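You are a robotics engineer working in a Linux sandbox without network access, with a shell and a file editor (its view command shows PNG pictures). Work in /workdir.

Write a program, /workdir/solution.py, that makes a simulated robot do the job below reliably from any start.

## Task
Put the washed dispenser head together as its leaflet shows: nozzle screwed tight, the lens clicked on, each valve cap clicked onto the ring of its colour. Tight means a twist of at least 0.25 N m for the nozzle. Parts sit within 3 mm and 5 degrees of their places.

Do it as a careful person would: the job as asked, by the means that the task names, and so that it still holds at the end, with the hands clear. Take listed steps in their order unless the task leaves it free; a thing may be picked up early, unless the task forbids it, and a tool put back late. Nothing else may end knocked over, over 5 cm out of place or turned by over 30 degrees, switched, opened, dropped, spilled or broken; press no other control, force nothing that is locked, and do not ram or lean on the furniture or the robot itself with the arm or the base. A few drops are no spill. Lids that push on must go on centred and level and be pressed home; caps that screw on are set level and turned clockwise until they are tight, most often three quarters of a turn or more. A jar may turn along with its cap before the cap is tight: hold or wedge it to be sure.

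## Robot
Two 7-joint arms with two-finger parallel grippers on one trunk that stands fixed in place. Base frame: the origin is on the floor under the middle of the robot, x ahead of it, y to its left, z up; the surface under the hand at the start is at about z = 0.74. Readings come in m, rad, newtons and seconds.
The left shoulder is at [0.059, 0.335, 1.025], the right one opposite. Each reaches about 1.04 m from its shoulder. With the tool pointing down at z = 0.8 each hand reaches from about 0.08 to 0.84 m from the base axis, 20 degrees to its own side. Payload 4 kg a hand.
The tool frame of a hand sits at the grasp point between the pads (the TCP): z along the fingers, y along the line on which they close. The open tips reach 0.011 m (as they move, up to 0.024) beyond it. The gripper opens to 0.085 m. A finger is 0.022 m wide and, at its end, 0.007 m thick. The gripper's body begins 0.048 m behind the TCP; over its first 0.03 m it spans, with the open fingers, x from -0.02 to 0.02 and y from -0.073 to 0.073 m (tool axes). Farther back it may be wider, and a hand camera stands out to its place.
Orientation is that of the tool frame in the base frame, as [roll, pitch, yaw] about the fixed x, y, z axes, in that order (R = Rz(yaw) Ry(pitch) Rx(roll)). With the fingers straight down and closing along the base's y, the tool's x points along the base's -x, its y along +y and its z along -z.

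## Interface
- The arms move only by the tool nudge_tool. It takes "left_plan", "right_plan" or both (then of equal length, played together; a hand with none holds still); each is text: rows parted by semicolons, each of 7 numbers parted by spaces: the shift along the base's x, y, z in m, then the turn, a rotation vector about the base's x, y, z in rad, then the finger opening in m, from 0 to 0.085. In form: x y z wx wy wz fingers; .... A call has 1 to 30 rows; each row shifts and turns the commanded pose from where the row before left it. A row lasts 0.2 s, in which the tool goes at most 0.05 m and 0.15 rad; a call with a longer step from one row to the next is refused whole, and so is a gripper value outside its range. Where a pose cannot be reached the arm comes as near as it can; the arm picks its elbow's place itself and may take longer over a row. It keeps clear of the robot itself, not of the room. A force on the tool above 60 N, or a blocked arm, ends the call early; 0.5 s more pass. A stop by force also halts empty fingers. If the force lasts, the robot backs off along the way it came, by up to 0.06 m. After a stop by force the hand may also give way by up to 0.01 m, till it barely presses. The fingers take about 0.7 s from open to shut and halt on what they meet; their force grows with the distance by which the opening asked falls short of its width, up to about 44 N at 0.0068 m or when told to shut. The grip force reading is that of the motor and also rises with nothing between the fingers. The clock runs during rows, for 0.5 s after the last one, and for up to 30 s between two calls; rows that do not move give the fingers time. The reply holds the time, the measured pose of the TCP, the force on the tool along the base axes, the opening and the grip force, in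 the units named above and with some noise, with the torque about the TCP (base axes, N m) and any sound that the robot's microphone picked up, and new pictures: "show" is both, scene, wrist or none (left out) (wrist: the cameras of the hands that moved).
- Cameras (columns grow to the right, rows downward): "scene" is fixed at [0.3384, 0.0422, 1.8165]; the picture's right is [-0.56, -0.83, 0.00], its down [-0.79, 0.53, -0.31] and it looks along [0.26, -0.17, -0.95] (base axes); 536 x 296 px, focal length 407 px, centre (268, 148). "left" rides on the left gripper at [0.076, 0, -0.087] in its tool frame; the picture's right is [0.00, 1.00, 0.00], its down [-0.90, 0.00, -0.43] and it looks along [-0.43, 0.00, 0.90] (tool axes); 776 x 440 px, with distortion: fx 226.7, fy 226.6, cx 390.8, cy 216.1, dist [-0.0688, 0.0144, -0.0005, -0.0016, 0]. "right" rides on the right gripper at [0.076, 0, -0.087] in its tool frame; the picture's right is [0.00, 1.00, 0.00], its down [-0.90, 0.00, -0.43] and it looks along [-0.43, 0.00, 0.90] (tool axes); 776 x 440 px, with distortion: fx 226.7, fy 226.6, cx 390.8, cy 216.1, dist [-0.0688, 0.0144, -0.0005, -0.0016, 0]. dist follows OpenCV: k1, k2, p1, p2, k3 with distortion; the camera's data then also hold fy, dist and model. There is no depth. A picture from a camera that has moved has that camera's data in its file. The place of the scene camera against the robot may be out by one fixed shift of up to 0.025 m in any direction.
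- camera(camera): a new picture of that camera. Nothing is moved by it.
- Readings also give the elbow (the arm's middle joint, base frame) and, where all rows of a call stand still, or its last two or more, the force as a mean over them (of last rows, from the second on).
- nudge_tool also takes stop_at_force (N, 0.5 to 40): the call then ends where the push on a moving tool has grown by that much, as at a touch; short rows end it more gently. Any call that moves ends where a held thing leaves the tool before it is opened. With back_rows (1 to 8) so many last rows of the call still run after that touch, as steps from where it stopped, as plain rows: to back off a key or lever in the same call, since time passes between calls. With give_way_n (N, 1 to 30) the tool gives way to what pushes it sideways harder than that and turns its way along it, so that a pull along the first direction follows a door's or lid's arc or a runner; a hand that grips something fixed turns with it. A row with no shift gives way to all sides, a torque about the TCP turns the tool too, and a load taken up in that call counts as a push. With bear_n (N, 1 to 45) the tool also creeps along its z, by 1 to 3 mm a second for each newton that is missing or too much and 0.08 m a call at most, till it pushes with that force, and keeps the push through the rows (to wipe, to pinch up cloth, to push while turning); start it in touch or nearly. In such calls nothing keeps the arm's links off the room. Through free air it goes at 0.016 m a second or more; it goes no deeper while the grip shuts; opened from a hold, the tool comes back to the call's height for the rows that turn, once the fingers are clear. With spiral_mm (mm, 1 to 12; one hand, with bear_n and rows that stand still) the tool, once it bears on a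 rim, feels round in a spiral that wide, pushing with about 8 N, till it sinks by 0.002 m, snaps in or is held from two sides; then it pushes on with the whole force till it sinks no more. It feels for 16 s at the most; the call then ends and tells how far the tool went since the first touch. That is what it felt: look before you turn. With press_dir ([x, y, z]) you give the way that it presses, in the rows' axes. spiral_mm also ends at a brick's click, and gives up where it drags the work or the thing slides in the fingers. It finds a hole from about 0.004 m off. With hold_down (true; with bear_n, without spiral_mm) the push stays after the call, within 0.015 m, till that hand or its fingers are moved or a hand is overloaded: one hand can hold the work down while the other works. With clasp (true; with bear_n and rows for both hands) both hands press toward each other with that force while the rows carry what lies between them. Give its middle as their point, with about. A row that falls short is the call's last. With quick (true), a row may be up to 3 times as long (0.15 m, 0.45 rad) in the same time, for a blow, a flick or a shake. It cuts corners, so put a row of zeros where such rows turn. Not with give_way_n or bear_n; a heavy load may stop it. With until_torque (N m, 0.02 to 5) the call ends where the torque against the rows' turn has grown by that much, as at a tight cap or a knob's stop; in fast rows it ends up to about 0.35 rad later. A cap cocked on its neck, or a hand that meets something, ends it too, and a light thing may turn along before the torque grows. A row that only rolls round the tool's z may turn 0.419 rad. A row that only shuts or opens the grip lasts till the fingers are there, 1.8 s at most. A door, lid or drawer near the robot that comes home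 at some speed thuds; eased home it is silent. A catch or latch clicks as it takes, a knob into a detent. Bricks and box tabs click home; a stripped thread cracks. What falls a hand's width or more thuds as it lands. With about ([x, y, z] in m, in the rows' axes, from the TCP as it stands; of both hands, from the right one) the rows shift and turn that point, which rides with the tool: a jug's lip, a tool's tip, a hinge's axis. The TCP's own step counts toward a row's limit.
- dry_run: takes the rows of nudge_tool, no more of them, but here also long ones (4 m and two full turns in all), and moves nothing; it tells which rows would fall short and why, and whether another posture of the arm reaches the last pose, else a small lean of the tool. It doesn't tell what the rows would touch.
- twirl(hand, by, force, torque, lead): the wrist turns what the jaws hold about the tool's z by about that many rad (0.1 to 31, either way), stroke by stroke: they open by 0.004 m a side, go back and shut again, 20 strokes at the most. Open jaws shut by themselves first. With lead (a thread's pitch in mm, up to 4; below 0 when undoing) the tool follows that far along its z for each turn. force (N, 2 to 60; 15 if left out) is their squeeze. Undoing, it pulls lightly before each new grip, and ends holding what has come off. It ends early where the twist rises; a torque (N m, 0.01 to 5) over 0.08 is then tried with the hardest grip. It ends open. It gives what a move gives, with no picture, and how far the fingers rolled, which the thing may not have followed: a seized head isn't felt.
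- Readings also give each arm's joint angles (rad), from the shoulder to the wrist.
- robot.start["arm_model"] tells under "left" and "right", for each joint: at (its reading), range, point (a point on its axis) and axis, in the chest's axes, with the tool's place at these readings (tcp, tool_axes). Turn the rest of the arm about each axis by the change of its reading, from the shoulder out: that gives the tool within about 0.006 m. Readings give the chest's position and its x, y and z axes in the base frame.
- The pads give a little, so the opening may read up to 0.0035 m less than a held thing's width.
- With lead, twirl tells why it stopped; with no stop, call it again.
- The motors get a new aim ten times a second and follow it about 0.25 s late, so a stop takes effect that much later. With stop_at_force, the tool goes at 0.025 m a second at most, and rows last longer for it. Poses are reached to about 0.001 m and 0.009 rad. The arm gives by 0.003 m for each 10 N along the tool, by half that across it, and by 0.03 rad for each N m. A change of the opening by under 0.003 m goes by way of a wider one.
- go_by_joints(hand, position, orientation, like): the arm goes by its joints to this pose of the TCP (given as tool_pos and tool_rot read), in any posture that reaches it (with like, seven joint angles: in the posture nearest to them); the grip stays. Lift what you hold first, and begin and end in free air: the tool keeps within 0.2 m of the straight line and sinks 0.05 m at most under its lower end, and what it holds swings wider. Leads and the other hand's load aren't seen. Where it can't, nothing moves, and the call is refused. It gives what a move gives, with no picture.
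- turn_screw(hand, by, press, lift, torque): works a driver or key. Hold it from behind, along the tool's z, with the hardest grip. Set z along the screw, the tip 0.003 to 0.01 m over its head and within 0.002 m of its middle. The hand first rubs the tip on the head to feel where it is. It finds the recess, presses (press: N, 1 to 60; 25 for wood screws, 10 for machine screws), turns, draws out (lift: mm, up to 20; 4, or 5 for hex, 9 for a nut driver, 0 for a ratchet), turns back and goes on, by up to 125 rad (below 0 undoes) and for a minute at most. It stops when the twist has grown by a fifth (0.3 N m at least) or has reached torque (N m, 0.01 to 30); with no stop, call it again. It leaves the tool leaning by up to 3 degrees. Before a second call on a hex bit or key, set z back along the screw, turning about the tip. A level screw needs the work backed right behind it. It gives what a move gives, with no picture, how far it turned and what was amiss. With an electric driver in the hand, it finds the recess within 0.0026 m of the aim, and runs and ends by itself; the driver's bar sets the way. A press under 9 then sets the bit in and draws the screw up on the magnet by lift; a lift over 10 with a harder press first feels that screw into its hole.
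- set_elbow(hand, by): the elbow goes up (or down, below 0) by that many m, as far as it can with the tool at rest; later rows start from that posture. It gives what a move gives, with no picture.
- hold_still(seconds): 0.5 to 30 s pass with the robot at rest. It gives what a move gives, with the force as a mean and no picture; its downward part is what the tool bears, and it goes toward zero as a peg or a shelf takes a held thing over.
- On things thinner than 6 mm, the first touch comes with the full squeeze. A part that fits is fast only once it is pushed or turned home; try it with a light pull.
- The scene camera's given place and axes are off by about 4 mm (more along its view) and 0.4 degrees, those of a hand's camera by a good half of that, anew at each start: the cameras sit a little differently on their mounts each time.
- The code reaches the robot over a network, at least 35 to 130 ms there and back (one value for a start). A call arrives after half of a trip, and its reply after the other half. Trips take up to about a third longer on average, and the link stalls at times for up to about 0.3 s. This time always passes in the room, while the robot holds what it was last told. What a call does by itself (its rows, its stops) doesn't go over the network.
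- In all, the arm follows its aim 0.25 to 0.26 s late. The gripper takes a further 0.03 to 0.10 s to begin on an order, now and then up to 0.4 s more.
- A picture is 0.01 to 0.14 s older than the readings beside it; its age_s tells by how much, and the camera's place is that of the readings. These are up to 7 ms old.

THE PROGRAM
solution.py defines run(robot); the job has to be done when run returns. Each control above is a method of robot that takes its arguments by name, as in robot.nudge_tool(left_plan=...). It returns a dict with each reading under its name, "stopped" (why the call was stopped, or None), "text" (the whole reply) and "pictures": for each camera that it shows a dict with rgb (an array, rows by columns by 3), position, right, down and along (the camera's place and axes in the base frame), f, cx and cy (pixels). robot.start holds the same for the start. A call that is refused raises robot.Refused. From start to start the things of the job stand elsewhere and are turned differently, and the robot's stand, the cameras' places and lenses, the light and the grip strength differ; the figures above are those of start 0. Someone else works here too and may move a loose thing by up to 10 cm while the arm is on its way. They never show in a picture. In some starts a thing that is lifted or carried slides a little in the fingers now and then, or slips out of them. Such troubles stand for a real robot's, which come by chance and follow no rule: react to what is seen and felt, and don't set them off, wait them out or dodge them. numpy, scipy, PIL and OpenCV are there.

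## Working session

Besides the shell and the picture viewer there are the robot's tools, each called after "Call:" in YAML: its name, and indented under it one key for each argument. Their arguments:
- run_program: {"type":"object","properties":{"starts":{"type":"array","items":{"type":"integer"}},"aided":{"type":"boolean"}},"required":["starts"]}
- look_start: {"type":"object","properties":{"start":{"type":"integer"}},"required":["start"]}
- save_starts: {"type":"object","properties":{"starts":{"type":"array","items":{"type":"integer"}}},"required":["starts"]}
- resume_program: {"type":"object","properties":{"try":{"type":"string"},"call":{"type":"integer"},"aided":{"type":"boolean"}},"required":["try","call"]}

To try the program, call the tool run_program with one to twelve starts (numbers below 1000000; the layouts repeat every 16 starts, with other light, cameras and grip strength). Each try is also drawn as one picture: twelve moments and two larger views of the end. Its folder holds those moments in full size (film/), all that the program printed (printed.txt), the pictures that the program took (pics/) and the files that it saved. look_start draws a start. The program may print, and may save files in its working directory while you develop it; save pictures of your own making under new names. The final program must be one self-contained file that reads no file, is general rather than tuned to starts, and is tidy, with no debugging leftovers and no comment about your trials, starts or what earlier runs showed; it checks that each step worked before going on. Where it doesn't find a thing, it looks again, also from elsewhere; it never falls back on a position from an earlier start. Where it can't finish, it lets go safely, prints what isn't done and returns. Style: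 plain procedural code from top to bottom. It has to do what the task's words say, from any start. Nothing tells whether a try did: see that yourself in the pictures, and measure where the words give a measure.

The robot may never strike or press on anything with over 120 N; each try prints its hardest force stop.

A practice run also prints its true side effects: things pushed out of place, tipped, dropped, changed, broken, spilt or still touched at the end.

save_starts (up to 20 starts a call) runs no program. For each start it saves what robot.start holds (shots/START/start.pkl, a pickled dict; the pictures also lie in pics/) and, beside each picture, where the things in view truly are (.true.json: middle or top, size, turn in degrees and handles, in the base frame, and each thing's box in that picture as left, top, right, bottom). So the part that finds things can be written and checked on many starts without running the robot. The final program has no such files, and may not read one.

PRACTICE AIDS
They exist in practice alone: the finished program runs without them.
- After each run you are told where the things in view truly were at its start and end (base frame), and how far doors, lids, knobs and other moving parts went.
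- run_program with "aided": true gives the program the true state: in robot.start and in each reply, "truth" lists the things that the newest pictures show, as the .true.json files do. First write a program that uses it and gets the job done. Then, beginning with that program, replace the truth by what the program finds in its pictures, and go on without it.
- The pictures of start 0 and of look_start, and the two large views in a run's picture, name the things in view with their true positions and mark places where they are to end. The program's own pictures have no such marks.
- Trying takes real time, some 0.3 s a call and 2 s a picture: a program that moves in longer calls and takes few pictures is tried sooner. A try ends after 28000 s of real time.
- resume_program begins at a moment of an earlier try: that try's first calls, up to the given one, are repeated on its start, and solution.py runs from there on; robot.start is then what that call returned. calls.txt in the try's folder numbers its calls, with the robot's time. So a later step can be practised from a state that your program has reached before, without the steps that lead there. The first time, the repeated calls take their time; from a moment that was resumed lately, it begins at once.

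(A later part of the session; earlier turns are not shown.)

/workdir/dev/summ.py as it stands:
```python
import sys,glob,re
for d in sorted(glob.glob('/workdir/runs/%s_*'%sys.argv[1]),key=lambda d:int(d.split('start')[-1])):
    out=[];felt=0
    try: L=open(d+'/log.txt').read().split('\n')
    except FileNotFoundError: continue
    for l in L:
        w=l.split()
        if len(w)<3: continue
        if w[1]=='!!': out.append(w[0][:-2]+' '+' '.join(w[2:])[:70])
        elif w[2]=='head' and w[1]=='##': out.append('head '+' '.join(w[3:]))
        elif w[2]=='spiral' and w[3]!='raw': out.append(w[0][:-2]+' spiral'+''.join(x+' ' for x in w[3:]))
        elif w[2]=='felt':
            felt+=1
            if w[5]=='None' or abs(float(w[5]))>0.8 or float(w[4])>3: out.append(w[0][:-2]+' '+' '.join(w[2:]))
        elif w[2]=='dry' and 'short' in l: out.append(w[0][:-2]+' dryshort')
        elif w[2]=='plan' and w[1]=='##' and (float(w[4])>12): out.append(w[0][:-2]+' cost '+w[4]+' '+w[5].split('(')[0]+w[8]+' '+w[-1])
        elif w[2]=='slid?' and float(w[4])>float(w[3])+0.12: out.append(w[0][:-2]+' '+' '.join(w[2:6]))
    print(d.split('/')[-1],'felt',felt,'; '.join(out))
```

Call:
run_program:
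  starts: [19,20,21,22,23,24,25,26,28,29,30,31]
  aided: true

```text
start 19: the program ran to its end; ended at 703 s after 330 calls; force stops 0; side effects: none; picture: runs/012_start19/film.png
truly, at the start (base frame, m): valve sleeve middle [0.464, 0.01, 0.76], turned 168.0 degrees; valve piston middle [0.523, 0.243, 0.764], turned 61.0 degrees; valve sleeve middle [0.776, 0.103, 0.76], turned 101.0 degrees; valve piston middle [0.618, 0.354, 0.764], turned -167.0 degrees; valve sleeve middle [0.762, 0.169, 0.76], turned 5.0 degrees; valve piston middle [0.782, -0.005, 0.764], turned -134.0 degrees; valve sleeve middle [0.584, -0.205, 0.76], turned 12.0 degrees; valve piston middle [0.77, -0.066, 0.764], turned 39.0 degrees; nozzle gasket middle [0.658, -0.255, 0.752], turned 77.0 degrees; diffuser middle [0.456, -0.057, 0.753], turned -178.0 degrees; yellow valve cap middle [0.493, -0.363, 0.756], turned -180.0 degrees; blue valve cap middle [0.477, -0.273, 0.756], turned -138.0 degrees; orange valve cap middle [0.662, -0.37, 0.756], turned -133.0 degrees; red valve cap middle [0.732, -0.343, 0.756], turned -41.0 degrees; nozzle middle [0.764, -0.213, 0.772], turned 69.0 degrees; pilot lens middle [0.542, -0.137, 0.751], turned 26.0 degrees
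truly, at the end (base frame, m): valve sleeve middle [0.594, -0.058, 0.789], turned 91.0 degrees; valve piston middle [0.671, -0.058, 0.797], turned 127.0 degrees; valve piston middle [0.595, -0.058, 0.797], turned -160.0 degrees; valve sleeve middle [0.594, 0.018, 0.789], turned -2.0 degrees; valve piston middle [0.782, -0.005, 0.764], turned -134.0 degrees; valve sleeve middle [0.67, -0.058, 0.789], turned 14.0 degrees; valve piston middle [0.595, 0.018, 0.797], turned -28.0 degrees; nozzle gasket middle [0.632, -0.019, 0.797], turned 75.0 degrees; yellow valve cap middle [0.493, -0.363, 0.756], turned -180.0 degrees; blue valve cap middle [0.477, -0.273, 0.756], turned -138.0 degrees; orange valve cap middle [0.662, -0.37, 0.756], turned -133.0 degrees; red valve cap middle [0.732, -0.343, 0.756], turned -41.0 degrees; nozzle middle [0.632, -0.02, 0.832], turned 47.0 degrees; pilot lens middle [0.542, -0.137, 0.751], turned 26.0 degrees; yellow syrup line middle [0.603, 0.566, 0.744]; carrier sled middle [0.602, -0.64, 0.761], turned -90.0 degrees
piston: neither hand can take it
piston: neither hand can take it
piston: neither hand can take it
piston: neither hand can take it
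piston: neither hand can take it
piston: neither hand can take it
piston: neither hand can take it
piston: neither hand can take it
piston: neither hand can take it
piston: neither hand can take it
piston: neither hand can take it
piston: neither hand can take it
piston: neither hand can take it
piston: neither hand can take it
piston: neither hand can take it
piston: neither hand can take it
piston: neither hand can take it
piston: neither hand can take it
piston: neither hand can take it
piston: neither hand can take it
piston: neither hand can take it
piston: neither hand can take it
piston: neither hand can take it
piston: neither hand can take it
piston: neither hand can take it
piston: neither hand can take it
piston: neither hand can take it
piston: neither hand can take it
piston: neither hand can take it
piston: neither hand can take it
Not done: piston (blue), cap (orange), cap (red), cap (yellow), cap (blue), lens (post)

start 20: the program ran to its end; ended at 959 s after 519 calls; force stops 0; side effects: none; picture: runs/012_start20/film.png
truly, at the start (base frame, m): valve sleeve middle [0.38, 0.152, 0.76], turned 39.0 degrees; valve piston middle [0.502, 0.208, 0.764], turned 168.0 degrees; valve sleeve middle [0.645, 0.152, 0.76], turned 135.0 degrees; valve piston middle [0.41, 0.085, 0.764], turned 102.0 degrees; valve sleeve middle [0.499, 0.302, 0.76], turned -34.0 degrees; valve piston middle [0.424, 0.451, 0.764], turned -61.0 degrees; valve sleeve middle [0.46, 0.258, 0.76], turned -52.0 degrees; valve piston middle [0.417, 0.041, 0.764], turned -141.0 degrees; nozzle gasket middle [0.715, -0.092, 0.752], turned 109.0 degrees; diffuser middle [0.347, -0.07, 0.753], turned 26.0 degrees; yellow valve cap middle [0.402, -0.265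, 0.756], turned 144.0 degrees; blue valve cap middle [0.484, -0.185, 0.756], turned 42.0 degrees; orange valve cap middle [0.595, -0.29, 0.756], turned -30.0 degrees; red valve cap middle [0.526, -0.414, 0.756], turned -116.0 degrees; nozzle middle [0.741, 0.076, 0.772], turned 48.0 degrees; pilot lens middle [0.461, -0.352, 0.751], turned -129.0 degrees
truly, at the end (base frame, m): valve sleeve middle [0.62, 0.068, 0.789], turned -32.0 degrees; valve piston middle [0.621, 0.068, 0.797], turned -73.0 degrees; diffuser middle [0.582, 0.03, 0.81], turned 28.0 degrees; yellow valve cap middle [0.544, 0.068, 0.811], turned 145.0 degrees; blue valve cap middle [0.62, 0.068, 0.811], turned 42.0 degrees; orange valve cap middle [0.62, -0.008, 0.811], turned -43.0 degrees; red valve cap middle [0.544, -0.008, 0.811], turned 164.0 degrees; nozzle middle [0.582, 0.03, 0.832], turned 38.0 degrees; carrier sled middle [0.552, -0.59, 0.761], turned -90.0 degrees; yellow syrup line middle [0.553, 0.616, 0.744]; yellow connector middle [0.658, 0.574, 0.748], turned 90.0 degrees
cap: it is not where it was seen
The dispenser head is together.

start 21: the program ran to its end; ended at 1038 s after 539 calls; force stops 0; side effects: none; picture: runs/012_start21/film.png
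truly, at the start (base frame, m): valve sleeve middle [0.678, 0.339, 0.76], turned -63.0 degrees; valve piston middle [0.421, 0.438, 0.764], turned 47.0 degrees; valve sleeve middle [0.569, 0.307, 0.76], turned -137.0 degrees; valve piston middle [0.672, 0.285, 0.764], turned 165.0 degrees; valve sleeve middle [0.749, 0.461, 0.76], turned 169.0 degrees; valve piston middle [0.523, 0.46, 0.764], turned 98.0 degrees; valve sleeve middle [0.643, 0.557, 0.76], turned -85.0 degrees; valve piston middle [0.452, 0.114, 0.764], turned -1.0 degrees; nozzle gasket middle [0.481, -0.08, 0.752], turned 120.0 degrees; diffuser middle [0.704, 0.046, 0.753], turned -15.0 degrees; yellow valve cap middle [0.644, -0.031, 0.756], turned -173.0 degrees; blue valve cap middle [0.423, -0.171, 0.756], turned 60.0 degrees; orange valve cap middle [0.569, -0.222, 0.756], turned -81.0 degrees; red valve cap middle [0.677, -0.088, 0.756], turned -113.0 degrees; nozzle middle [0.675, -0.163, 0.772], turned -100.0 degrees; pilot lens middle [0.713, -0.012, 0.751], turned 138.0 degrees
truly, at the end (base frame, m): diffuser middle [0.582, 0.13, 0.81], turned -10.0 degrees; yellow valve cap middle [0.544, 0.168, 0.811], turned -173.0 degrees; blue valve cap middle [0.62, 0.168, 0.811], turned 63.0 degrees; orange valve cap middle [0.62, 0.092, 0.811], turned -81.0 degrees; red valve cap middle [0.544, 0.092, 0.811], turned -112.0 degrees; nozzle middle [0.582, 0.13, 0.832], turned -82.0 degrees; pilot lens middle [0.521, 0.13, 0.806], turned 136.0 degrees; carrier sled middle [0.552, -0.49, 0.761], turned -90.0 degrees; yellow syrup line middle [0.553, 0.716, 0.744]; piston rack middle [0.627, 0.395, 0.752], turned -90.0 degrees
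cap: the fingers did not close on it
cap: it has slid in the fingers
The dispenser head is together.

start 22: the program ran to its end; ended at 708 s after 343 calls; force stops 0; side effects: none; picture: runs/012_start22/film.png
truly, at the start (base frame, m): valve sleeve middle [0.541, 0.274, 0.76], turned -171.0 degrees; valve piston middle [0.483, 0.431, 0.764], turned -2.0 degrees; valve sleeve middle [0.377, 0.156, 0.76], turned 101.0 degrees; valve piston middle [0.704, 0.257, 0.764], turned 101.0 degrees; valve sleeve middle [0.524, 0.47, 0.76], turned -83.0 degrees; valve piston middle [0.794, 0.377, 0.764], turned -156.0 degrees; valve sleeve middle [0.501, 0.283, 0.76], turned 112.0 degrees; valve piston middle [0.675, -0.03, 0.764], turned 58.0 degrees; nozzle gasket middle [0.528, -0.087, 0.752], turned 120.0 degrees; diffuser middle [0.523, -0.219, 0.753], turned 168.0 degrees; yellow valve cap middle [0.69, -0.162, 0.756], turned -9.0 degrees; blue valve cap middle [0.685, -0.094, 0.756], turned -19.0 degrees; orange valve cap middle [0.421, -0.077, 0.756], turned 7.0 degrees; red valve cap middle [0.451, -0.257, 0.756], turned 104.0 degrees; nozzle middle [0.399, 0.033, 0.772], turned -58.0 degrees; pilot lens middle [0.682, -0.286, 0.751], turned -55.0 degrees
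truly, at the end (base frame, m): valve sleeve middle [0.543, 0.092, 0.789], turned -157.0 degrees; valve piston middle [0.543, 0.093, 0.797], turned -8.0 degrees; valve sleeve middle [0.62, 0.092, 0.789], turned 108.0 degrees; valve piston middle [0.619, 0.092, 0.797], turned -174.0 degrees; valve sleeve middle [0.62, 0.168, 0.789], turned -87.0 degrees; valve piston middle [0.794, 0.377, 0.764], turned -156.0 degrees; valve sleeve middle [0.544, 0.168, 0.789], turned -153.0 degrees; valve piston middle [0.544, 0.168, 0.797], turned 52.0 degrees; diffuser middle [0.582, 0.13, 0.81], turned 174.0 degrees; yellow valve cap middle [0.69, -0.162, 0.756], turned -9.0 degrees; blue valve cap middle [0.685, -0.094, 0.756], turned -19.0 degrees; orange valve cap middle [0.421, -0.077, 0.756], turned 7.0 degrees; red valve cap middle [0.451, -0.257, 0.756], turned 104.0 degrees; nozzle middle [0.582, 0.13, 0.832], turned -62.0 degrees; pilot lens middle [0.682, -0.286, 0.751], turned -55.0 degrees; carrier sled middle [0.552, -0.49, 0.761], turned -90.0 degrees
piston: it has slid in the fingers
piston: neither hand can take it
piston: neither hand can take it
piston: neither hand can take it
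piston: neither hand can take it
piston: neither hand can take it
piston: neither hand can take it
piston: neither hand can take it
piston: neither hand can take it
piston: neither hand can take it
piston: neither hand can take it
piston: neither hand can take it
piston: neither hand can take it
piston: neither hand can take it
piston: neither hand can take it
piston: neither hand can take it
piston: neither hand can take it
piston: neither hand can take it
piston: neither hand can take it
piston: neither hand can take it
piston: neither hand can take it
piston: neither hand can take it
piston: neither hand can take it
piston: neither hand can take it
piston: neither hand can take it
piston: neither hand can take it
piston: neither hand can take it
piston: neither hand can take it
piston: neither hand can take it
piston: neither hand can take it
piston: neither hand can take it
Not done: piston (blue), cap (orange), cap (red), cap (yellow), cap (blue), lens (post)

start 23: the program ran to its end; ended at 938 s after 515 calls; force stops 0; side effects: none; picture: runs/012_start23/film.png
truly, at the start (base frame, m): valve sleeve middle [0.424, 0.065, 0.76], turned 157.0 degrees; valve piston middle [0.54, 0.335, 0.764], turned 26.0 degrees; valve sleeve middle [0.69, 0.051, 0.76], turned 158.0 degrees; valve piston middle [0.448, 0.248, 0.764], turned -179.0 degrees; valve sleeve middle [0.546, 0.136, 0.76], turned -89.0 degrees; valve piston middle [0.716, 0.265, 0.764], turned -161.0 degrees; valve sleeve middle [0.559, 0.082, 0.76], turned -114.0 degrees; valve piston middle [0.545, -0.226, 0.764], turned 49.0 degrees; nozzle gasket middle [0.661, -0.284, 0.752], turned 104.0 degrees; diffuser middle [0.416, -0.291, 0.753], turned 105.0 degrees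; yellow valve cap middle [0.839, -0.355, 0.756], turned -60.0 degrees; blue valve cap middle [0.579, -0.288, 0.756], turned -145.0 degrees; orange valve cap middle [0.648, -0.35, 0.756], turned -38.0 degrees; red valve cap middle [0.705, -0.42, 0.756], turned 13.0 degrees; nozzle middle [0.684, -0.202, 0.772], turned -67.0 degrees; pilot lens middle [0.348, -0.227, 0.751], turned -81.0 degrees
truly, at the end (base frame, m): valve sleeve middle [0.544, -0.108, 0.789], turned -126.0 degrees; valve piston middle [0.62, -0.031, 0.797], turned 21.0 degrees; valve sleeve middle [0.62, -0.031, 0.789], turned 155.0 degrees; valve piston middle [0.544, -0.108, 0.797], turned -170.0 degrees; valve sleeve middle [0.544, -0.032, 0.789], turned -96.0 degrees; valve piston middle [0.544, -0.032, 0.797], turned -86.0 degrees; valve sleeve middle [0.62, -0.108, 0.789], turned -102.0 degrees; valve piston middle [0.62, -0.108, 0.797], turned 47.0 degrees; diffuser middle [0.582, -0.071, 0.81], turned 108.0 degrees; yellow valve cap middle [0.544, -0.032, 0.811], turned -90.0 degrees; blue valve cap middle [0.62, -0.032, 0.811], turned -145.0 degrees; orange valve cap middle [0.62, -0.108, 0.811], turned -38.0 degrees; red valve cap middle [0.544, -0.108, 0.811], turned -65.0 degrees; nozzle middle [0.582, -0.07, 0.832], turned -81.0 degrees; yellow syrup line middle [0.553, 0.516, 0.744]; carrier sled middle [0.552, -0.69, 0.761], turned -90.0 degrees
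cap: it is not where it was seen
The dispenser head is together.

start 24: the program ran to its end; ended at 906 s after 501 calls; force stops 0; side effects: none; picture: runs/012_start24/film.png
truly, at the start (base frame, m): valve sleeve middle [0.55, 0.387, 0.76], turned 112.0 degrees; valve piston middle [0.726, 0.125, 0.764], turned 102.0 degrees; valve sleeve middle [0.515, 0.165, 0.76], turned -78.0 degrees; valve piston middle [0.547, 0.256, 0.764], turned -69.0 degrees; valve sleeve middle [0.501, 0.397, 0.76], turned 67.0 degrees; valve piston middle [0.51, 0.316, 0.764], turned -88.0 degrees; valve sleeve middle [0.442, 0.15, 0.76], turned 165.0 degrees; valve piston middle [0.744, -0.035, 0.764], turned -36.0 degrees; nozzle gasket middle [0.558, -0.185, 0.752], turned 84.0 degrees; diffuser middle [0.735, -0.183, 0.753], turned 103.0 degrees; yellow valve cap middle [0.538, -0.311, 0.756], turned 147.0 degrees; blue valve cap middle [0.658, -0.166, 0.756], turned -87.0 degrees; orange valve cap middle [0.677, -0.341, 0.756], turned -143.0 degrees; red valve cap middle [0.431, 0.001, 0.756], turned 131.0 degrees; nozzle middle [0.431, -0.071, 0.772], turned 145.0 degrees; pilot lens middle [0.358, -0.135, 0.751], turned -122.0 degrees
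truly, at the end (base frame, m): valve sleeve middle [0.544, 0.068, 0.789], turned 117.0 degrees; valve piston middle [0.544, 0.068, 0.797], turned 94.0 degrees; valve sleeve middle [0.544, -0.008, 0.789], turned -152.0 degrees; valve piston middle [0.62, -0.007, 0.797], turned 4.0 degrees; valve sleeve middle [0.62, 0.069, 0.789], turned 66.0 degrees; valve piston middle [0.545, -0.008, 0.797], turned -86.0 degrees; valve sleeve middle [0.62, -0.008, 0.789], turned 165.0 degrees; valve piston middle [0.621, 0.068, 0.797], turned -153.0 degrees; diffuser middle [0.582, 0.03, 0.81], turned 103.0 degrees; yellow valve cap middle [0.544, 0.068, 0.811], turned 147.0 degrees; blue valve cap middle [0.62, 0.068, 0.811], turned -167.0 degrees; orange valve cap middle [0.62, -0.008, 0.811], turned -144.0 degrees; red valve cap middle [0.544, -0.008, 0.811], turned 40.0 degrees; nozzle middle [0.582, 0.03, 0.832], turned 133.0 degrees; carrier sled middle [0.552, -0.59, 0.761], turned -90.0 degrees; yellow syrup line middle [0.553, 0.616, 0.744]
The dispenser head is together.

start 25: the program ran to its end; ended at 951 s after 496 calls; force stops 0; side effects: none; picture: runs/012_start25/film.png
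truly, at the start (base frame, m): valve sleeve middle [0.507, 0.15, 0.76], turned 61.0 degrees; valve piston middle [0.76, 0.364, 0.764], turned -165.0 degrees; valve sleeve middle [0.52, 0.3, 0.76], turned -50.0 degrees; valve piston middle [0.626, 0.294, 0.764], turned 93.0 degrees; valve sleeve middle [0.474, 0.044, 0.76], turned -113.0 degrees; valve piston middle [0.784, 0.422, 0.764], turned -4.0 degrees; valve sleeve middle [0.758, 0.143, 0.76], turned -74.0 degrees; valve piston middle [0.618, 0.329, 0.764], turned 174.0 degrees; nozzle gasket middle [0.715, -0.179, 0.752], turned 118.0 degrees; diffuser middle [0.653, -0.071, 0.753], turned -160.0 degrees; yellow valve cap middle [0.808, -0.286, 0.756], turned -107.0 degrees; blue valve cap middle [0.775, 0.029, 0.756], turned -91.0 degrees; orange valve cap middle [0.478, -0.003, 0.756], turned -24.0 degrees; red valve cap middle [0.48, -0.21, 0.756], turned 8.0 degrees; nozzle middle [0.711, -0.417, 0.772], turned -45.0 degrees; pilot lens middle [0.699, -0.112, 0.751], turned 155.0 degrees
truly, at the end (base frame, m): valve piston middle [0.67, 0.068, 0.797], turned -4.0 degrees; valve sleeve middle [0.67, 0.068, 0.789], turned -153.0 degrees; diffuser middle [0.632, 0.031, 0.81], turned -156.0 degrees; yellow valve cap middle [0.594, 0.068, 0.811], turned -147.0 degrees; blue valve cap middle [0.67, 0.068, 0.811], turned 177.0 degrees; orange valve cap middle [0.67, -0.008, 0.811], turned 66.0 degrees; red valve cap middle [0.594, -0.008, 0.811], turned 8.0 degrees; nozzle middle [0.632, 0.03, 0.832], turned -57.0 degrees; pilot lens middle [0.571, 0.03, 0.806], turned 155.0 degrees; carrier sled middle [0.602, -0.59, 0.761], turned -90.0 degrees; yellow syrup line middle [0.603, 0.616, 0.744]
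The dispenser head is together.

start 26: the program ran to its end; ended at 972 s after 522 calls; force stops 0; side effects: none; picture: runs/012_start26/film.png
truly, at the start (base frame, m): valve sleeve middle [0.531, 0.252, 0.76], turned -81.0 degrees; valve piston middle [0.657, 0.131, 0.764], turned -68.0 degrees; valve sleeve middle [0.408, 0.008, 0.76], turned -169.0 degrees; valve piston middle [0.613, 0.278, 0.764], turned 91.0 degrees; valve sleeve middle [0.741, 0.245, 0.76], turned -13.0 degrees; valve piston middle [0.694, -0.108, 0.764], turned -13.0 degrees; valve sleeve middle [0.811, 0.192, 0.76], turned -142.0 degrees; valve piston middle [0.476, 0.153, 0.764], turned -3.0 degrees; nozzle gasket middle [0.643, -0.179, 0.752], turned 53.0 degrees; diffuser middle [0.593, -0.368, 0.753], turned -124.0 degrees; yellow valve cap middle [0.548, -0.287, 0.756], turned -88.0 degrees; blue valve cap middle [0.495, -0.175, 0.756], turned 164.0 degrees; orange valve cap middle [0.68, -0.254, 0.756], turned -56.0 degrees; red valve cap middle [0.541, -0.122, 0.756], turned -145.0 degrees; nozzle middle [0.679, -0.321, 0.772], turned 76.0 degrees; pilot lens middle [0.748, -0.179, 0.751], turned 54.0 degrees
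truly, at the end (base frame, m): valve piston middle [0.67, 0.068, 0.797], turned -95.0 degrees; valve sleeve middle [0.67, 0.068, 0.789], turned 135.0 degrees; diffuser middle [0.632, 0.03, 0.81], turned -116.0 degrees; yellow valve cap middle [0.594, 0.068, 0.811], turned -88.0 degrees; blue valve cap middle [0.67, 0.068, 0.811], turned 164.0 degrees; orange valve cap middle [0.67, -0.008, 0.811], turned -56.0 degrees; red valve cap middle [0.594, -0.008, 0.811], turned 125.0 degrees; nozzle middle [0.632, 0.03, 0.832], turned 64.0 degrees; pilot lens middle [0.571, 0.03, 0.806], turned 53.0 degrees; carrier sled middle [0.602, -0.59, 0.761], turned -90.0 degrees; yellow syrup line middle [0.603, 0.616, 0.744]
lens: it has slid in the fingers
The dispenser head is together.

start 28: the program ran to its end; ended at 1049 s after 559 calls; force stops 0; side effects: none; picture: runs/012_start28/film.png
truly, at the start (base frame, m): valve sleeve middle [0.476, 0.342, 0.76], turned 167.0 degrees; valve piston middle [0.419, 0.078, 0.764], turned -50.0 degrees; valve sleeve middle [0.688, 0.268, 0.76], turned -158.0 degrees; valve piston middle [0.473, 0.254, 0.764], turned 82.0 degrees; valve sleeve middle [0.474, -0.006, 0.76], turned 70.0 degrees; valve piston middle [0.421, 0.119, 0.764], turned 168.0 degrees; valve sleeve middle [0.422, -0.05, 0.76], turned -55.0 degrees; valve piston middle [0.461, 0.106, 0.764], turned 85.0 degrees; nozzle gasket middle [0.539, -0.151, 0.752], turned 121.0 degrees; diffuser middle [0.737, -0.39, 0.753], turned 46.0 degrees; yellow valve cap middle [0.614, -0.143, 0.756], turned 149.0 degrees; blue valve cap middle [0.685, -0.209, 0.756], turned 144.0 degrees; orange valve cap middle [0.349, -0.037, 0.756], turned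 -35.0 degrees; red valve cap middle [0.361, -0.202, 0.756], turned 99.0 degrees; nozzle middle [0.703, -0.117, 0.772], turned 42.0 degrees; pilot lens middle [0.686, -0.271, 0.751], turned -54.0 degrees
truly, at the end (base frame, m): valve sleeve middle [0.544, 0.068, 0.789], turned 170.0 degrees; valve sleeve middle [0.544, -0.008, 0.789], turned -56.0 degrees; valve piston middle [0.544, 0.069, 0.797], turned -162.0 degrees; valve piston middle [0.543, -0.008, 0.797], turned 121.0 degrees; nozzle gasket middle [0.582, 0.029, 0.797], turned 125.0 degrees; yellow valve cap middle [0.544, 0.068, 0.811], turned 149.0 degrees; blue valve cap middle [0.62, 0.068, 0.811], turned 55.0 degrees; orange valve cap middle [0.62, -0.008, 0.811], turned -34.0 degrees; red valve cap middle [0.544, -0.008, 0.811], turned 97.0 degrees; nozzle middle [0.582, 0.03, 0.832], turned 33.0 degrees; pilot lens middle [0.521, 0.03, 0.806], turned -43.0 degrees; carrier sled middle [0.552, -0.59, 0.761], turned -90.0 degrees; yellow syrup line middle [0.553, 0.616, 0.744]; yellow connector middle [0.658, 0.574, 0.748], turned 90.0 degrees
piston: stopped in row 11 (left hand): the held thing left the tool; the commanded pose is now the measured one
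piston: it is not where it was seen
cap: it has slid in the fingers
The dispenser head is together.

start 29: the program ran to its end; ended at 718 s after 332 calls; force stops 0; side effects: none; picture: runs/012_start29/film.png
truly, at the start (base frame, m): valve sleeve middle [0.5, 0.046, 0.76], turned 44.0 degrees; valve piston middle [0.597, 0.132, 0.764], turned -179.0 degrees; valve sleeve middle [0.547, 0.208, 0.76], turned -27.0 degrees; valve piston middle [0.505, 0.367, 0.764], turned 105.0 degrees; valve sleeve middle [0.581, -0.151, 0.76], turned -86.0 degrees; valve piston middle [0.763, 0.135, 0.764], turned -119.0 degrees; valve sleeve middle [0.785, 0.178, 0.76], turned -162.0 degrees; valve piston middle [0.793, 0.018, 0.764], turned -170.0 degrees; nozzle gasket middle [0.567, -0.257, 0.752], turned 94.0 degrees; diffuser middle [0.457, -0.027, 0.753], turned 23.0 degrees; yellow valve cap middle [0.37, -0.27, 0.756], turned 54.0 degrees; blue valve cap middle [0.649, -0.292, 0.756], turned -140.0 degrees; orange valve cap middle [0.421, -0.135, 0.756], turned 131.0 degrees; red valve cap middle [0.479, -0.219, 0.756], turned 91.0 degrees; nozzle middle [0.763, -0.241, 0.772], turned -154.0 degrees; pilot lens middle [0.627, -0.342, 0.751], turned -37.0 degrees
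truly, at the end (base frame, m): valve sleeve middle [0.594, -0.058, 0.789], turned -31.0 degrees; valve piston middle [0.671, -0.058, 0.797], turned -120.0 degrees; valve sleeve middle [0.593, 0.018, 0.789], turned -30.0 degrees; valve piston middle [0.595, -0.058, 0.797], turned 105.0 degrees; valve sleeve middle [0.671, -0.058, 0.789], turned -85.0 degrees; valve piston middle [0.593, 0.018, 0.797], turned -126.0 degrees; valve sleeve middle [0.67, 0.018, 0.789], turned 146.0 degrees; valve piston middle [0.793, 0.018, 0.764], turned -170.0 degrees; diffuser middle [0.632, -0.02, 0.81], turned 23.0 degrees; yellow valve cap middle [0.37, -0.27, 0.756], turned 54.0 degrees; blue valve cap middle [0.649, -0.292, 0.756], turned -140.0 degrees; orange valve cap middle [0.421, -0.135, 0.756], turned 131.0 degrees; red valve cap middle [0.479, -0.219, 0.756], turned 91.0 degrees; nozzle middle [0.632, -0.02, 0.832], turned -161.0 degrees; pilot lens middle [0.627, -0.342, 0.751], turned -37.0 degrees; yellow syrup line middle [0.603, 0.566, 0.744]
piston: neither hand can take it
piston: neither hand can take it
piston: neither hand can take it
piston: neither hand can take it
piston: neither hand can take it
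piston: neither hand can take it
piston: neither hand can take it
piston: neither hand can take it
piston: neither hand can take it
piston: neither hand can take it
piston: neither hand can take it
piston: neither hand can take it
piston: neither hand can take it
piston: neither hand can take it
piston: neither hand can take it
piston: neither hand can take it
piston: neither hand can take it
piston: neither hand can take it
piston: neither hand can take it
piston: neither hand can take it
piston: neither hand can take it
piston: neither hand can take it
piston: neither hand can take it
piston: neither hand can take it
piston: neither hand can take it
piston: neither hand can take it
piston: neither hand can take it
piston: neither hand can take it
piston: neither hand can take it
piston: neither hand can take it
Not done: piston (blue), cap (orange), cap (red), cap (yellow), cap (blue), lens (post)

start 30: the program ran to its end; ended at 1009 s after 540 calls; force stops 0; side effects: none; picture: runs/012_start30/film.png
truly, at the start (base frame, m): valve sleeve middle [0.418, 0.105, 0.76], turned -9.0 degrees; valve piston middle [0.531, 0.195, 0.764], turned -83.0 degrees; valve sleeve middle [0.396, 0.192, 0.76], turned -92.0 degrees; valve piston middle [0.645, 0.398, 0.764], turned -82.0 degrees; valve sleeve middle [0.472, 0.225, 0.76], turned 152.0 degrees; valve piston middle [0.736, 0.393, 0.764], turned 30.0 degrees; valve sleeve middle [0.689, 0.091, 0.76], turned -166.0 degrees; valve piston middle [0.571, 0.15, 0.764], turned 153.0 degrees; nozzle gasket middle [0.576, -0.187, 0.752], turned 74.0 degrees; diffuser middle [0.442, -0.231, 0.753], turned -73.0 degrees; yellow valve cap middle [0.636, -0.487, 0.756], turned 17.0 degrees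; blue valve cap middle [0.392, -0.474, 0.756], turned -70.0 degrees; orange valve cap middle [0.345, -0.367, 0.756], turned -58.0 degrees; red valve cap middle [0.344, -0.256, 0.756], turned -144.0 degrees; nozzle middle [0.401, -0.141, 0.772], turned 142.0 degrees; pilot lens middle [0.679, -0.338, 0.751], turned 151.0 degrees
truly, at the end (base frame, m): valve piston middle [0.543, -0.058, 0.797], turned -80.0 degrees; valve sleeve middle [0.543, -0.058, 0.789], turned -176.0 degrees; valve piston middle [0.543, 0.018, 0.797], turned 2.0 degrees; valve sleeve middle [0.544, 0.018, 0.789], turned 147.0 degrees; nozzle gasket middle [0.582, -0.019, 0.797], turned 75.0 degrees; yellow valve cap middle [0.544, 0.018, 0.811], turned 17.0 degrees; blue valve cap middle [0.62, 0.018, 0.811], turned -141.0 degrees; orange valve cap middle [0.62, -0.058, 0.811], turned -58.0 degrees; red valve cap middle [0.544, -0.058, 0.811], turned -144.0 degrees; nozzle middle [0.582, -0.02, 0.832], turned 133.0 degrees; pilot lens middle [0.521, -0.02, 0.806], turned 162.0 degrees; yellow syrup line middle [0.553, 0.566, 0.744]; carrier sled middle [0.552, -0.64, 0.761], turned -90.0 degrees; yellow connector middle [0.658, 0.524, 0.748], turned 90.0 degrees; yellow connector middle [0.658, 0.608, 0.748], turned 90.0 degrees
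sleeve: it has slid in the fingers
cap: something is in the way of its seat
The dispenser head is together.

start 31: the program ran to its end; ended at 1078 s after 578 calls; force stops 0; side effects: dh rest tipped; picture: runs/012_start31/film.png
truly, at the start (base frame, m): valve sleeve middle [0.501, 0.347, 0.76], turned 4.0 degrees; valve piston middle [0.688, 0.286, 0.764], turned -73.0 degrees; valve sleeve middle [0.42, 0.058, 0.76], turned 31.0 degrees; valve piston middle [0.671, 0.128, 0.764], turned -97.0 degrees; valve sleeve middle [0.743, 0.242, 0.76], turned -154.0 degrees; valve piston middle [0.526, 0.236, 0.764], turned 20.0 degrees; valve sleeve middle [0.455, 0.152, 0.76], turned 21.0 degrees; valve piston middle [0.704, 0.363, 0.764], turned -77.0 degrees; nozzle gasket middle [0.598, -0.215, 0.752], turned 101.0 degrees; diffuser middle [0.341, -0.163, 0.753], turned -133.0 degrees; yellow valve cap middle [0.438, 0.004, 0.756], turned 106.0 degrees; blue valve cap middle [0.752, -0.209, 0.756], turned 121.0 degrees; orange valve cap middle [0.461, -0.174, 0.756], turned 14.0 degrees; red valve cap middle [0.696, -0.31, 0.756], turned 164.0 degrees; nozzle middle [0.708, -0.079, 0.772], turned 61.0 degrees; pilot lens middle [0.59, -0.328, 0.751], turned -123.0 degrees
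truly, at the end (base frame, m): valve piston middle [0.544, -0.008, 0.797], turned -73.0 degrees; valve sleeve middle [0.62, -0.008, 0.789], turned 27.0 degrees; valve piston middle [0.62, 0.069, 0.797], turned -89.0 degrees; valve sleeve middle [0.62, 0.069, 0.789], turned -158.0 degrees; valve piston middle [0.621, -0.008, 0.797], turned 95.0 degrees; valve sleeve middle [0.544, -0.009, 0.789], turned -55.0 degrees; nozzle gasket middle [0.582, 0.03, 0.797], turned 102.0 degrees; yellow valve cap middle [0.544, 0.068, 0.811], turned 103.0 degrees; blue valve cap middle [0.62, 0.068, 0.811], turned 111.0 degrees; orange valve cap middle [0.62, -0.008, 0.811], turned 104.0 degrees; red valve cap middle [0.544, -0.008, 0.811], turned 161.0 degrees; nozzle middle [0.582, 0.03, 0.832], turned 54.0 degrees; pilot lens middle [0.521, 0.03, 0.806], turned -113.0 degrees; carrier sled middle [0.552, -0.59, 0.761], turned -90.0 degrees; yellow syrup line middle [0.553, 0.616, 0.744]; gasket rest middle [0.38, -0.21, 0.765], turned -82.0 degrees
nozzle: it is not where it was seen
sleeve: it has slid in the fingers
sleeve: it has slid in the fingers
piston: it is not where it was seen
The dispenser head is together.
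```

```bash
cd /workdir/dev; python summ.py 012 | sed 's/\([0-9]* piston: neither hand can take it; \)\{2,\}/NEITHER.. /' | sed 's/\([0-9]* dryshort; \)\{3,\}/DRYSHORT.. /g'| cut -c1-700; for r in 19 22 29; do grep -h "## dry\|## plan" ../runs/012_start$r/log.txt | grep -B3 -A2 -m1 short | cut -c1-260; done
```

```text
012_start19 felt 10 head [632.08 -19.76 795.18 1.01] 0.76; NEITHER.. 703 Not done: piston (blue), cap (orange), cap (red), cap (yellow), cap (b
012_start20 felt 16 head [582. 30.3 795.18 0.3 ] 0.73; 712 cap: it is not where it was seen; 762 spiral[ 0.56 -0.12 1.5 ] ; 896 spiral[ 0.36 -0.27 1.2 ] ; 952 felt lens 3.00 -0.90 True; 959 The dispenser head is together.
012_start21 felt 16 head [581.89 130.01 795.28 0.47] 0.77; 164 slid? 0.71 0.86 -0.80; 180 spiral[0.48 0.73 3.8 ] ; 804 cap: the fingers did not close on it; 935 slid? 0.47 0.65 -1.20; 935 cap: it has slid in the fingers; 1022 spiral[ 0.18 -0.11 0.21] ; 1038 The dispenser head is together.
012_start22 felt 10 head [581.97 130.03 795.08 -1.78] 0.78; 628 slid? 0.00 0.42 5.20; 628 piston: it has slid in the fingers; NEITHER.. 707 Not done: piston (blue), cap (orange), cap (red), cap (yellow), cap (b
012_start23 felt 16 head [582.03 -69.92 794.88 0.06] 0.78; 734 spiral[-0.39 -0.34 1.31] ; 757 cap: it is not where it was seen; 938 The dispenser head is together.
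012_start24 felt 16 head [581.91 30.19 795.18 0.77] 0.74; 726 spiral[-0.59 -0.07 1.51] ; 853 spiral[0.17 0.5 1. ] ; 906 The dispenser head is together.
012_start25 felt 16 head [631.99 30.23 795.18 0.25] 0.76; 188 cost 33.10 diffuser/plat0 True; 192 cost 32.70 diffuser/plat0 True; 951 The dispenser head is together.
012_start26 felt 16 head [632.04 30.07 795.08 0.15] 0.76; 753 spiral[-0.25 0.57 1.3 ] ; 917 slid? 0.41 0.61 -1.20; 917 lens: it has slid in the fingers; 972 The dispenser head is together.
012_start28 felt 16 head [582.05 29.97 795.18 -0.74] 0.73; 598 piston: stopped in row 11 (left hand): the held thing left the tool; t; 697 piston: it is not where it was seen; 711 cost 12.70 piston/plat85 False; 722 cost 12.10 piston/plat85 False; 822 spiral[0.59 0.23 1.1 ] ; 852 slid? 0.30 0.72 -1.60; 852 cap: it has slid in the fingers; 1048 The dispenser head is together.
012_start29 felt 10 head [631.97 -20.03 795.08 -1.29] 0.76; 203 spiral[-0.44 -0.2 4.9 ] ; NEITHER.. 717 Not done: piston (blue), cap (orange), cap (red), cap (yellow), cap (b
012_start30 felt 16 head [582.08 -19.7 794.98 -0.65] 0.72; 396 slid? 0.41 0.69 1.20; 396 sleeve: it has slid in the fingers; 771 spiral[ 0.25 -0.11 1.31] ; 813 cap: something is in the way of its seat; 1008 The dispenser head is together.
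012_start31 felt 16 head [581.97 30.23 795.18 0.42] 0.73; 223 nozzle: it is not where it was seen; 462 slid? 0.15 0.55 2.00; 462 sleeve: it has slid in the fingers; 576 slid? 0.46 0.70 -1.20; 576 sleeve: it has slid in the fingers; 781 piston: it is not where it was seen; 1063 spiral[-0.25 0.25 -0.1 ] ; 1078 The dispenser head is together.
```

```bash
cd /workdir/runs/012_start31; awk '$1>125 && $1<235' log.txt | cut -c1-200 | grep -v "dry every" | grep -v "nudge . 1  " | head -60
```

```text
 130.7   c53 go_by l 1  [ 320.2  520.4 1020.4] [ 0.5  1.2 -0.3] 0.1 [-1.5  0.2 -1.   1.8  0.1  1.2  2. ] 
 142.1   c54 nudge r 17  [ 664.7 -252.7  874.8] [ 0.  -0.2  0.5] 85.2 [-0.2  1.  -0.9  1.1  0.7  1.4  2.1] 
 146.3   c55 nudge r 1 {'show': 'wrist'} [ 664.5 -253.   875. ] [-0.1 -0.7  0.6] 85.2 [-0.2  1.  -0.9  1.1  0.7  1.4  2.1] 
 147.0 ## seen gasket/gre(598.1 -215.1 753 t0 d0 s0.87 T6.5)
 147.0 ## plan right 2.20 gasket/gre(598.1 -215.2 753 t0 d0 s0.87 T6.5) [ 0.6  -0.22  0.77 -2.63  0.  ] [ 0.58  0.03  0.82 -2.62  0.  ] True
 147.0   c57 nudge r 19  [ 598.1 -216.2  882. ] [ 0.1 -0.2 -0.5] 62.3 [-0.   0.8 -0.4  1.3  0.3  1.1  0.1] 
 152.5   c59 nudge r 1 {'show': 'wrist'} [ 598.7 -214.7  854.5] [-0.1 -0.3  0.2] 62.3 [-0.   0.8 -0.4  1.4  0.3  1.   0. ] 
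 153.3 ## seen gasket/gre(597.9 -215.4 753 t0 d0 s0.80 T6.5)
 154.2   c61 nudge r 3 {'stop_at_force': 5.0} [ 598.3 -215.1  766.3] [ 0.5  0.2 -0.2] 62.3 [-0.   0.9 -0.4  1.5  0.4  0.8 -0. ] 
 158.3   c62 nudge r 1 {'show': 'wrist'} [ 598.3 -215.3  766.7] [0.4 1.3 0.2] 62.3 [-0.   0.9 -0.4  1.5  0.4  0.8 -0. ] 
 159.1 ## seen gasket/gre(597.9 -215.2 753 t0 d0 s0.74 T6.5)
 161.5 ## held [ 0.09  0.   13.12] [-0. -0. -1.] 51.50
 161.5   c65 nudge r 10  [580.3  31.1 923.7] [-0.1  0.   0.3] 51.5 [ 0.5  0.9 -0.4  0.9  0.3  1.4 -0.3] 
 164.1   c66 nudge r 1 {'show': 'wrist'} [579.7  31.1 923.7] [-0.2  0.2 -1.2] 51.5 [ 0.5  0.9 -0.4  0.9  0.3  1.4 -0.3] 
 164.9 ## slid? 0.82 0.85 -0.40 [-2.2   0.    2.35]
 164.9   c67 nudge r 2 {'stop_at_force': 4.0} [581.1  31.5 848.1] [ 0.7 -0.7  0.4] 51.5 [ 0.4  1.  -0.4  1.   0.4  1.2 -0.3] 
 169.4   c69 nudge r 1 {'stop_at_force': 4.0} [581.2  29.2 832.9] [-0.7  0.4 -0.6] 51.5 [ 0.4  1.  -0.4  1.   0.4  1.2 -0.3] 
 173.7 ## centred [ 0.04 -0.54 17.5 ]
 173.7   c74 nudge r 6 {'stop_at_force': 3.0} [582.   29.7 817.9] [ 0.2 -0.2 -1. ] 51.5 [ 0.4  1.  -0.4  1.   0.4  1.2 -0.3] 
 175.4 ## down 3.00 [ 0.14 -0.44  7.1 ] 0.79 [ 0.2 -0.2 -1. ]
 179.1   c79 nudge r 7 {'stop_at_force': 3.0} [582.   30.1 821.8] [ 0.4 -0.7  0.2] 42.6 [ 0.4  1.  -0.4  1.   0.4  1.2 -0.3] stopped in row 7 (right hand): TOUCH
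 181.4 ## felt gasket 3.00 -0.44 False
 181.4 ## plan right 1.40 diffuser/pla(340.4 -162.5 754 t0 d0 s0.72 T6.2) [ 0.34 -0.16  0.77 -2.62  0.  ] [ 0.58  0.03  0.83 -2.62  0.  ] True
 181.4   c80 nudge r 13  [ 274.8 -200.5  875.9] [ 0.3  0.3 -0.1] 42.6 [ 0.1  0.2 -0.5  2.3  0.2  0.6 -0.2] 
 185.5   c81 nudge r 1 {'show': 'wrist'} [ 274.7 -200.4  875.9] [-0.6  0.7  0.6] 42.6 [ 0.1  0.2 -0.5  2.3  0.2  0.6 -0.2] 
 187.1 ## seen diffuser/pla(340.4 -162.5 754 t0 d0 s0.85 T6.2)
 187.1 ## plan right 1.40 diffuser/pla(340.5 -162.6 754 t0 d0 s0.85 T6.2) [ 0.34 -0.16  0.77 -2.62  0.  ] [ 0.58  0.03  0.83 -2.62  0.  ] True
 187.1   c83 nudge r 3  [ 341.9 -162.6  874.3] [ 0.   0.3 -1. ] 39.9 [ 0.2  0.4 -0.5  2.1  0.2  0.7 -0.3] 
 189.3   c85 nudge r 1 {'show': 'wrist'} [ 339.5 -162.4  856.5] [ 0.3  0.5 -0.4] 39.9 [ 0.2  0.4 -0.5  2.2  0.3  0.6 -0.3] 
 190.1 ## seen diffuser/pla(340.5 -162.6 754 t0 d0 s0.53 T6.2)
 190.9   c87 nudge r 3 {'stop_at_force': 5.0} [ 341.3 -162.6  770.3] [-0.4 -0.7 -0.8] 39.9 [ 0.3  0.6 -0.3  2.2  0.4  0.4 -0.4] 
 194.9   c88 nudge r 1 {'show': 'wrist'} [ 341.5 -162.4  770.8] [-0.3 -0.4 -0.5] 39.9 [ 0.3  0.6 -0.3  2.2  0.4  0.4 -0.4] 
 195.7 ## seen diffuser/pla(340.7 -162.9 754 t0 d0 s0.54 T6.2)
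 197.8 ## held [ 0.09  0.   18.12] [ 0. -0. -1.] 29.70
 197.8   c91 nudge r 11  [579.9  30.  927.2] [ 0.2 -0.1  0.1] 29.7 [ 0.5  0.9 -0.4  0.9  0.3  1.4 -0.2] 
 200.5   c92 nudge r 1 {'show': 'wrist'} [580.   29.7 927.7] [0.3 0.4 0.2] 29.7 [ 0.5  0.9 -0.4  0.9  0.3  1.4 -0.2] 
 201.3 ## slid? 0.49 0.55 -0.40 [-3.4   0.    4.21]
 201.3   c93 nudge r 2 {'stop_at_force': 4.0} [581.   30.9 863.5] [0.  0.2 0. ] 29.7 [ 0.5  1.  -0.4  1.   0.3  1.3 -0.3] 
 205.4   c95 nudge r 1 {'stop_at_force': 4.0} [582.1  28.9 849.2] [-0.1 -0.9  0.3] 29.7 [ 0.4  1.  -0.4  1.   0.3  1.2 -0.3] 
 209.6 ## centred [-1.13  0.07 14.6 ]
 209.6   c100 nudge r 5 {'stop_at_force': 3.0} [581.4  30.2 833.8] [ 0.2 -0.1  0.2] 29.7 [ 0.5  1.  -0.4  1.   0.3  1.2 -0.3] 
 211.2 ## down 3.00 [-0.43 -0.03  5.  ] -0.75 [ 0.2 -0.1  0.2]
 215.0   c105 nudge r 7 {'stop_at_force': 3.0} [583.   31.6 847.8] [-0.4  0.7  0. ] 0.2 [ 0.4  1.  -0.4  1.   0.3  1.2 -0.3] stopped in row 7 (right hand): TOUCH
 217.4 ## felt diffuser 3.00 -0.22 False
 217.4 ## plan right 3.80 nozzle/pla(708.0 -79.2 772 t0 d0 s0.61 T6.1) [ 0.71 -0.08  0.78 -2.62 -0.15] [ 0.58  0.03  0.84 -2.62 -0.15] True
 217.4   c106 nudge r 6  [ 643.5 -117.4  923.7] [ 0.3 -0.2 -0.4] 0.2 [ 0.2  0.9 -0.4  0.9  0.3  1.4  0. ] 
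 219.4   c107 nudge r 1 {'show': 'wrist'} [ 643.7 -117.7  923.5] [-0.4 -0.6  0.1] 0.2 [ 0.2  0.9 -0.4  0.9  0.3  1.4  0. ] 
 220.2 ## seen nozzle/pla(708.5 -79.6 772 t0 d0 s0.71 T6.1)
 220.2 ## plan right 3.80 nozzle/pla(708.5 -79.5 772 t0 d0 s0.71 T6.1) [ 0.71 -0.08  0.78 -2.62 -0.15] [ 0.58  0.03  0.84 -2.62 -0.15] True
 220.2   c109 nudge r 3  [706.9 -80.2 922.7] [-0.2  0.6  0.2] 60.9 [ 0.2  1.  -0.4  0.8  0.3  1.3  0. ] 
 221.6   c110 nudge r 2  [707.7 -79.4 859.1] [ 0.   0.6 -0.1] 60.9 [ 0.2  1.  -0.4  0.9  0.4  1.1 -0. ] 
 222.6   c111 nudge r 1 {'show': 'wrist'} [707.4 -79.3 858.8] [ 0.3  0.5 -0.4] 60.9 [ 0.2  1.  -0.4  0.9  0.4  1.1 -0. ] 
 223.4 ## seen nozzle/pla(709.7 -74.7 772 t0 d0 s0.10 T6.1)
 223.4 !! nozzle: it is not where it was seen
 223.4   c112 nudge r 25  [662.1 -84.5 927. ] [ 0.8 -0.6 -1.1] 85.0 [ 0.1  1.1 -0.9  0.7  0.7  1.6  2.4] 
 229.2   c113 nudge r 1 {'show': 'wrist'} [662.2 -84.9 926.5] [-0.5 -0.5  0.9] 85.0 [ 0.1  1.1 -0.9  0.7  0.7  1.6  2.4] 
 230.0   c114 nudge r 9  [671.1 -55.  931.1] [0.6 1.1 0.5] 85.0 [ 0.3  1.1 -0.7  0.6  0.6  1.6  1.7] 
 232.5   c115 nudge r 1 {'show': 'wrist'} [671.  -55.3 930.7] [-0.4  0.6 -0.4] 85.0 [ 0.3  1.1 -0.7  0.6  0.6  1.6  1.7] 
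 233.3   c116 nudge r 9  [ 693.3 -173.6  930.7] [ 0.9  0.5 -0.7] 85.0 [ 0.   1.1 -0.9  0.7  0.7  1.6  2.4] 
```

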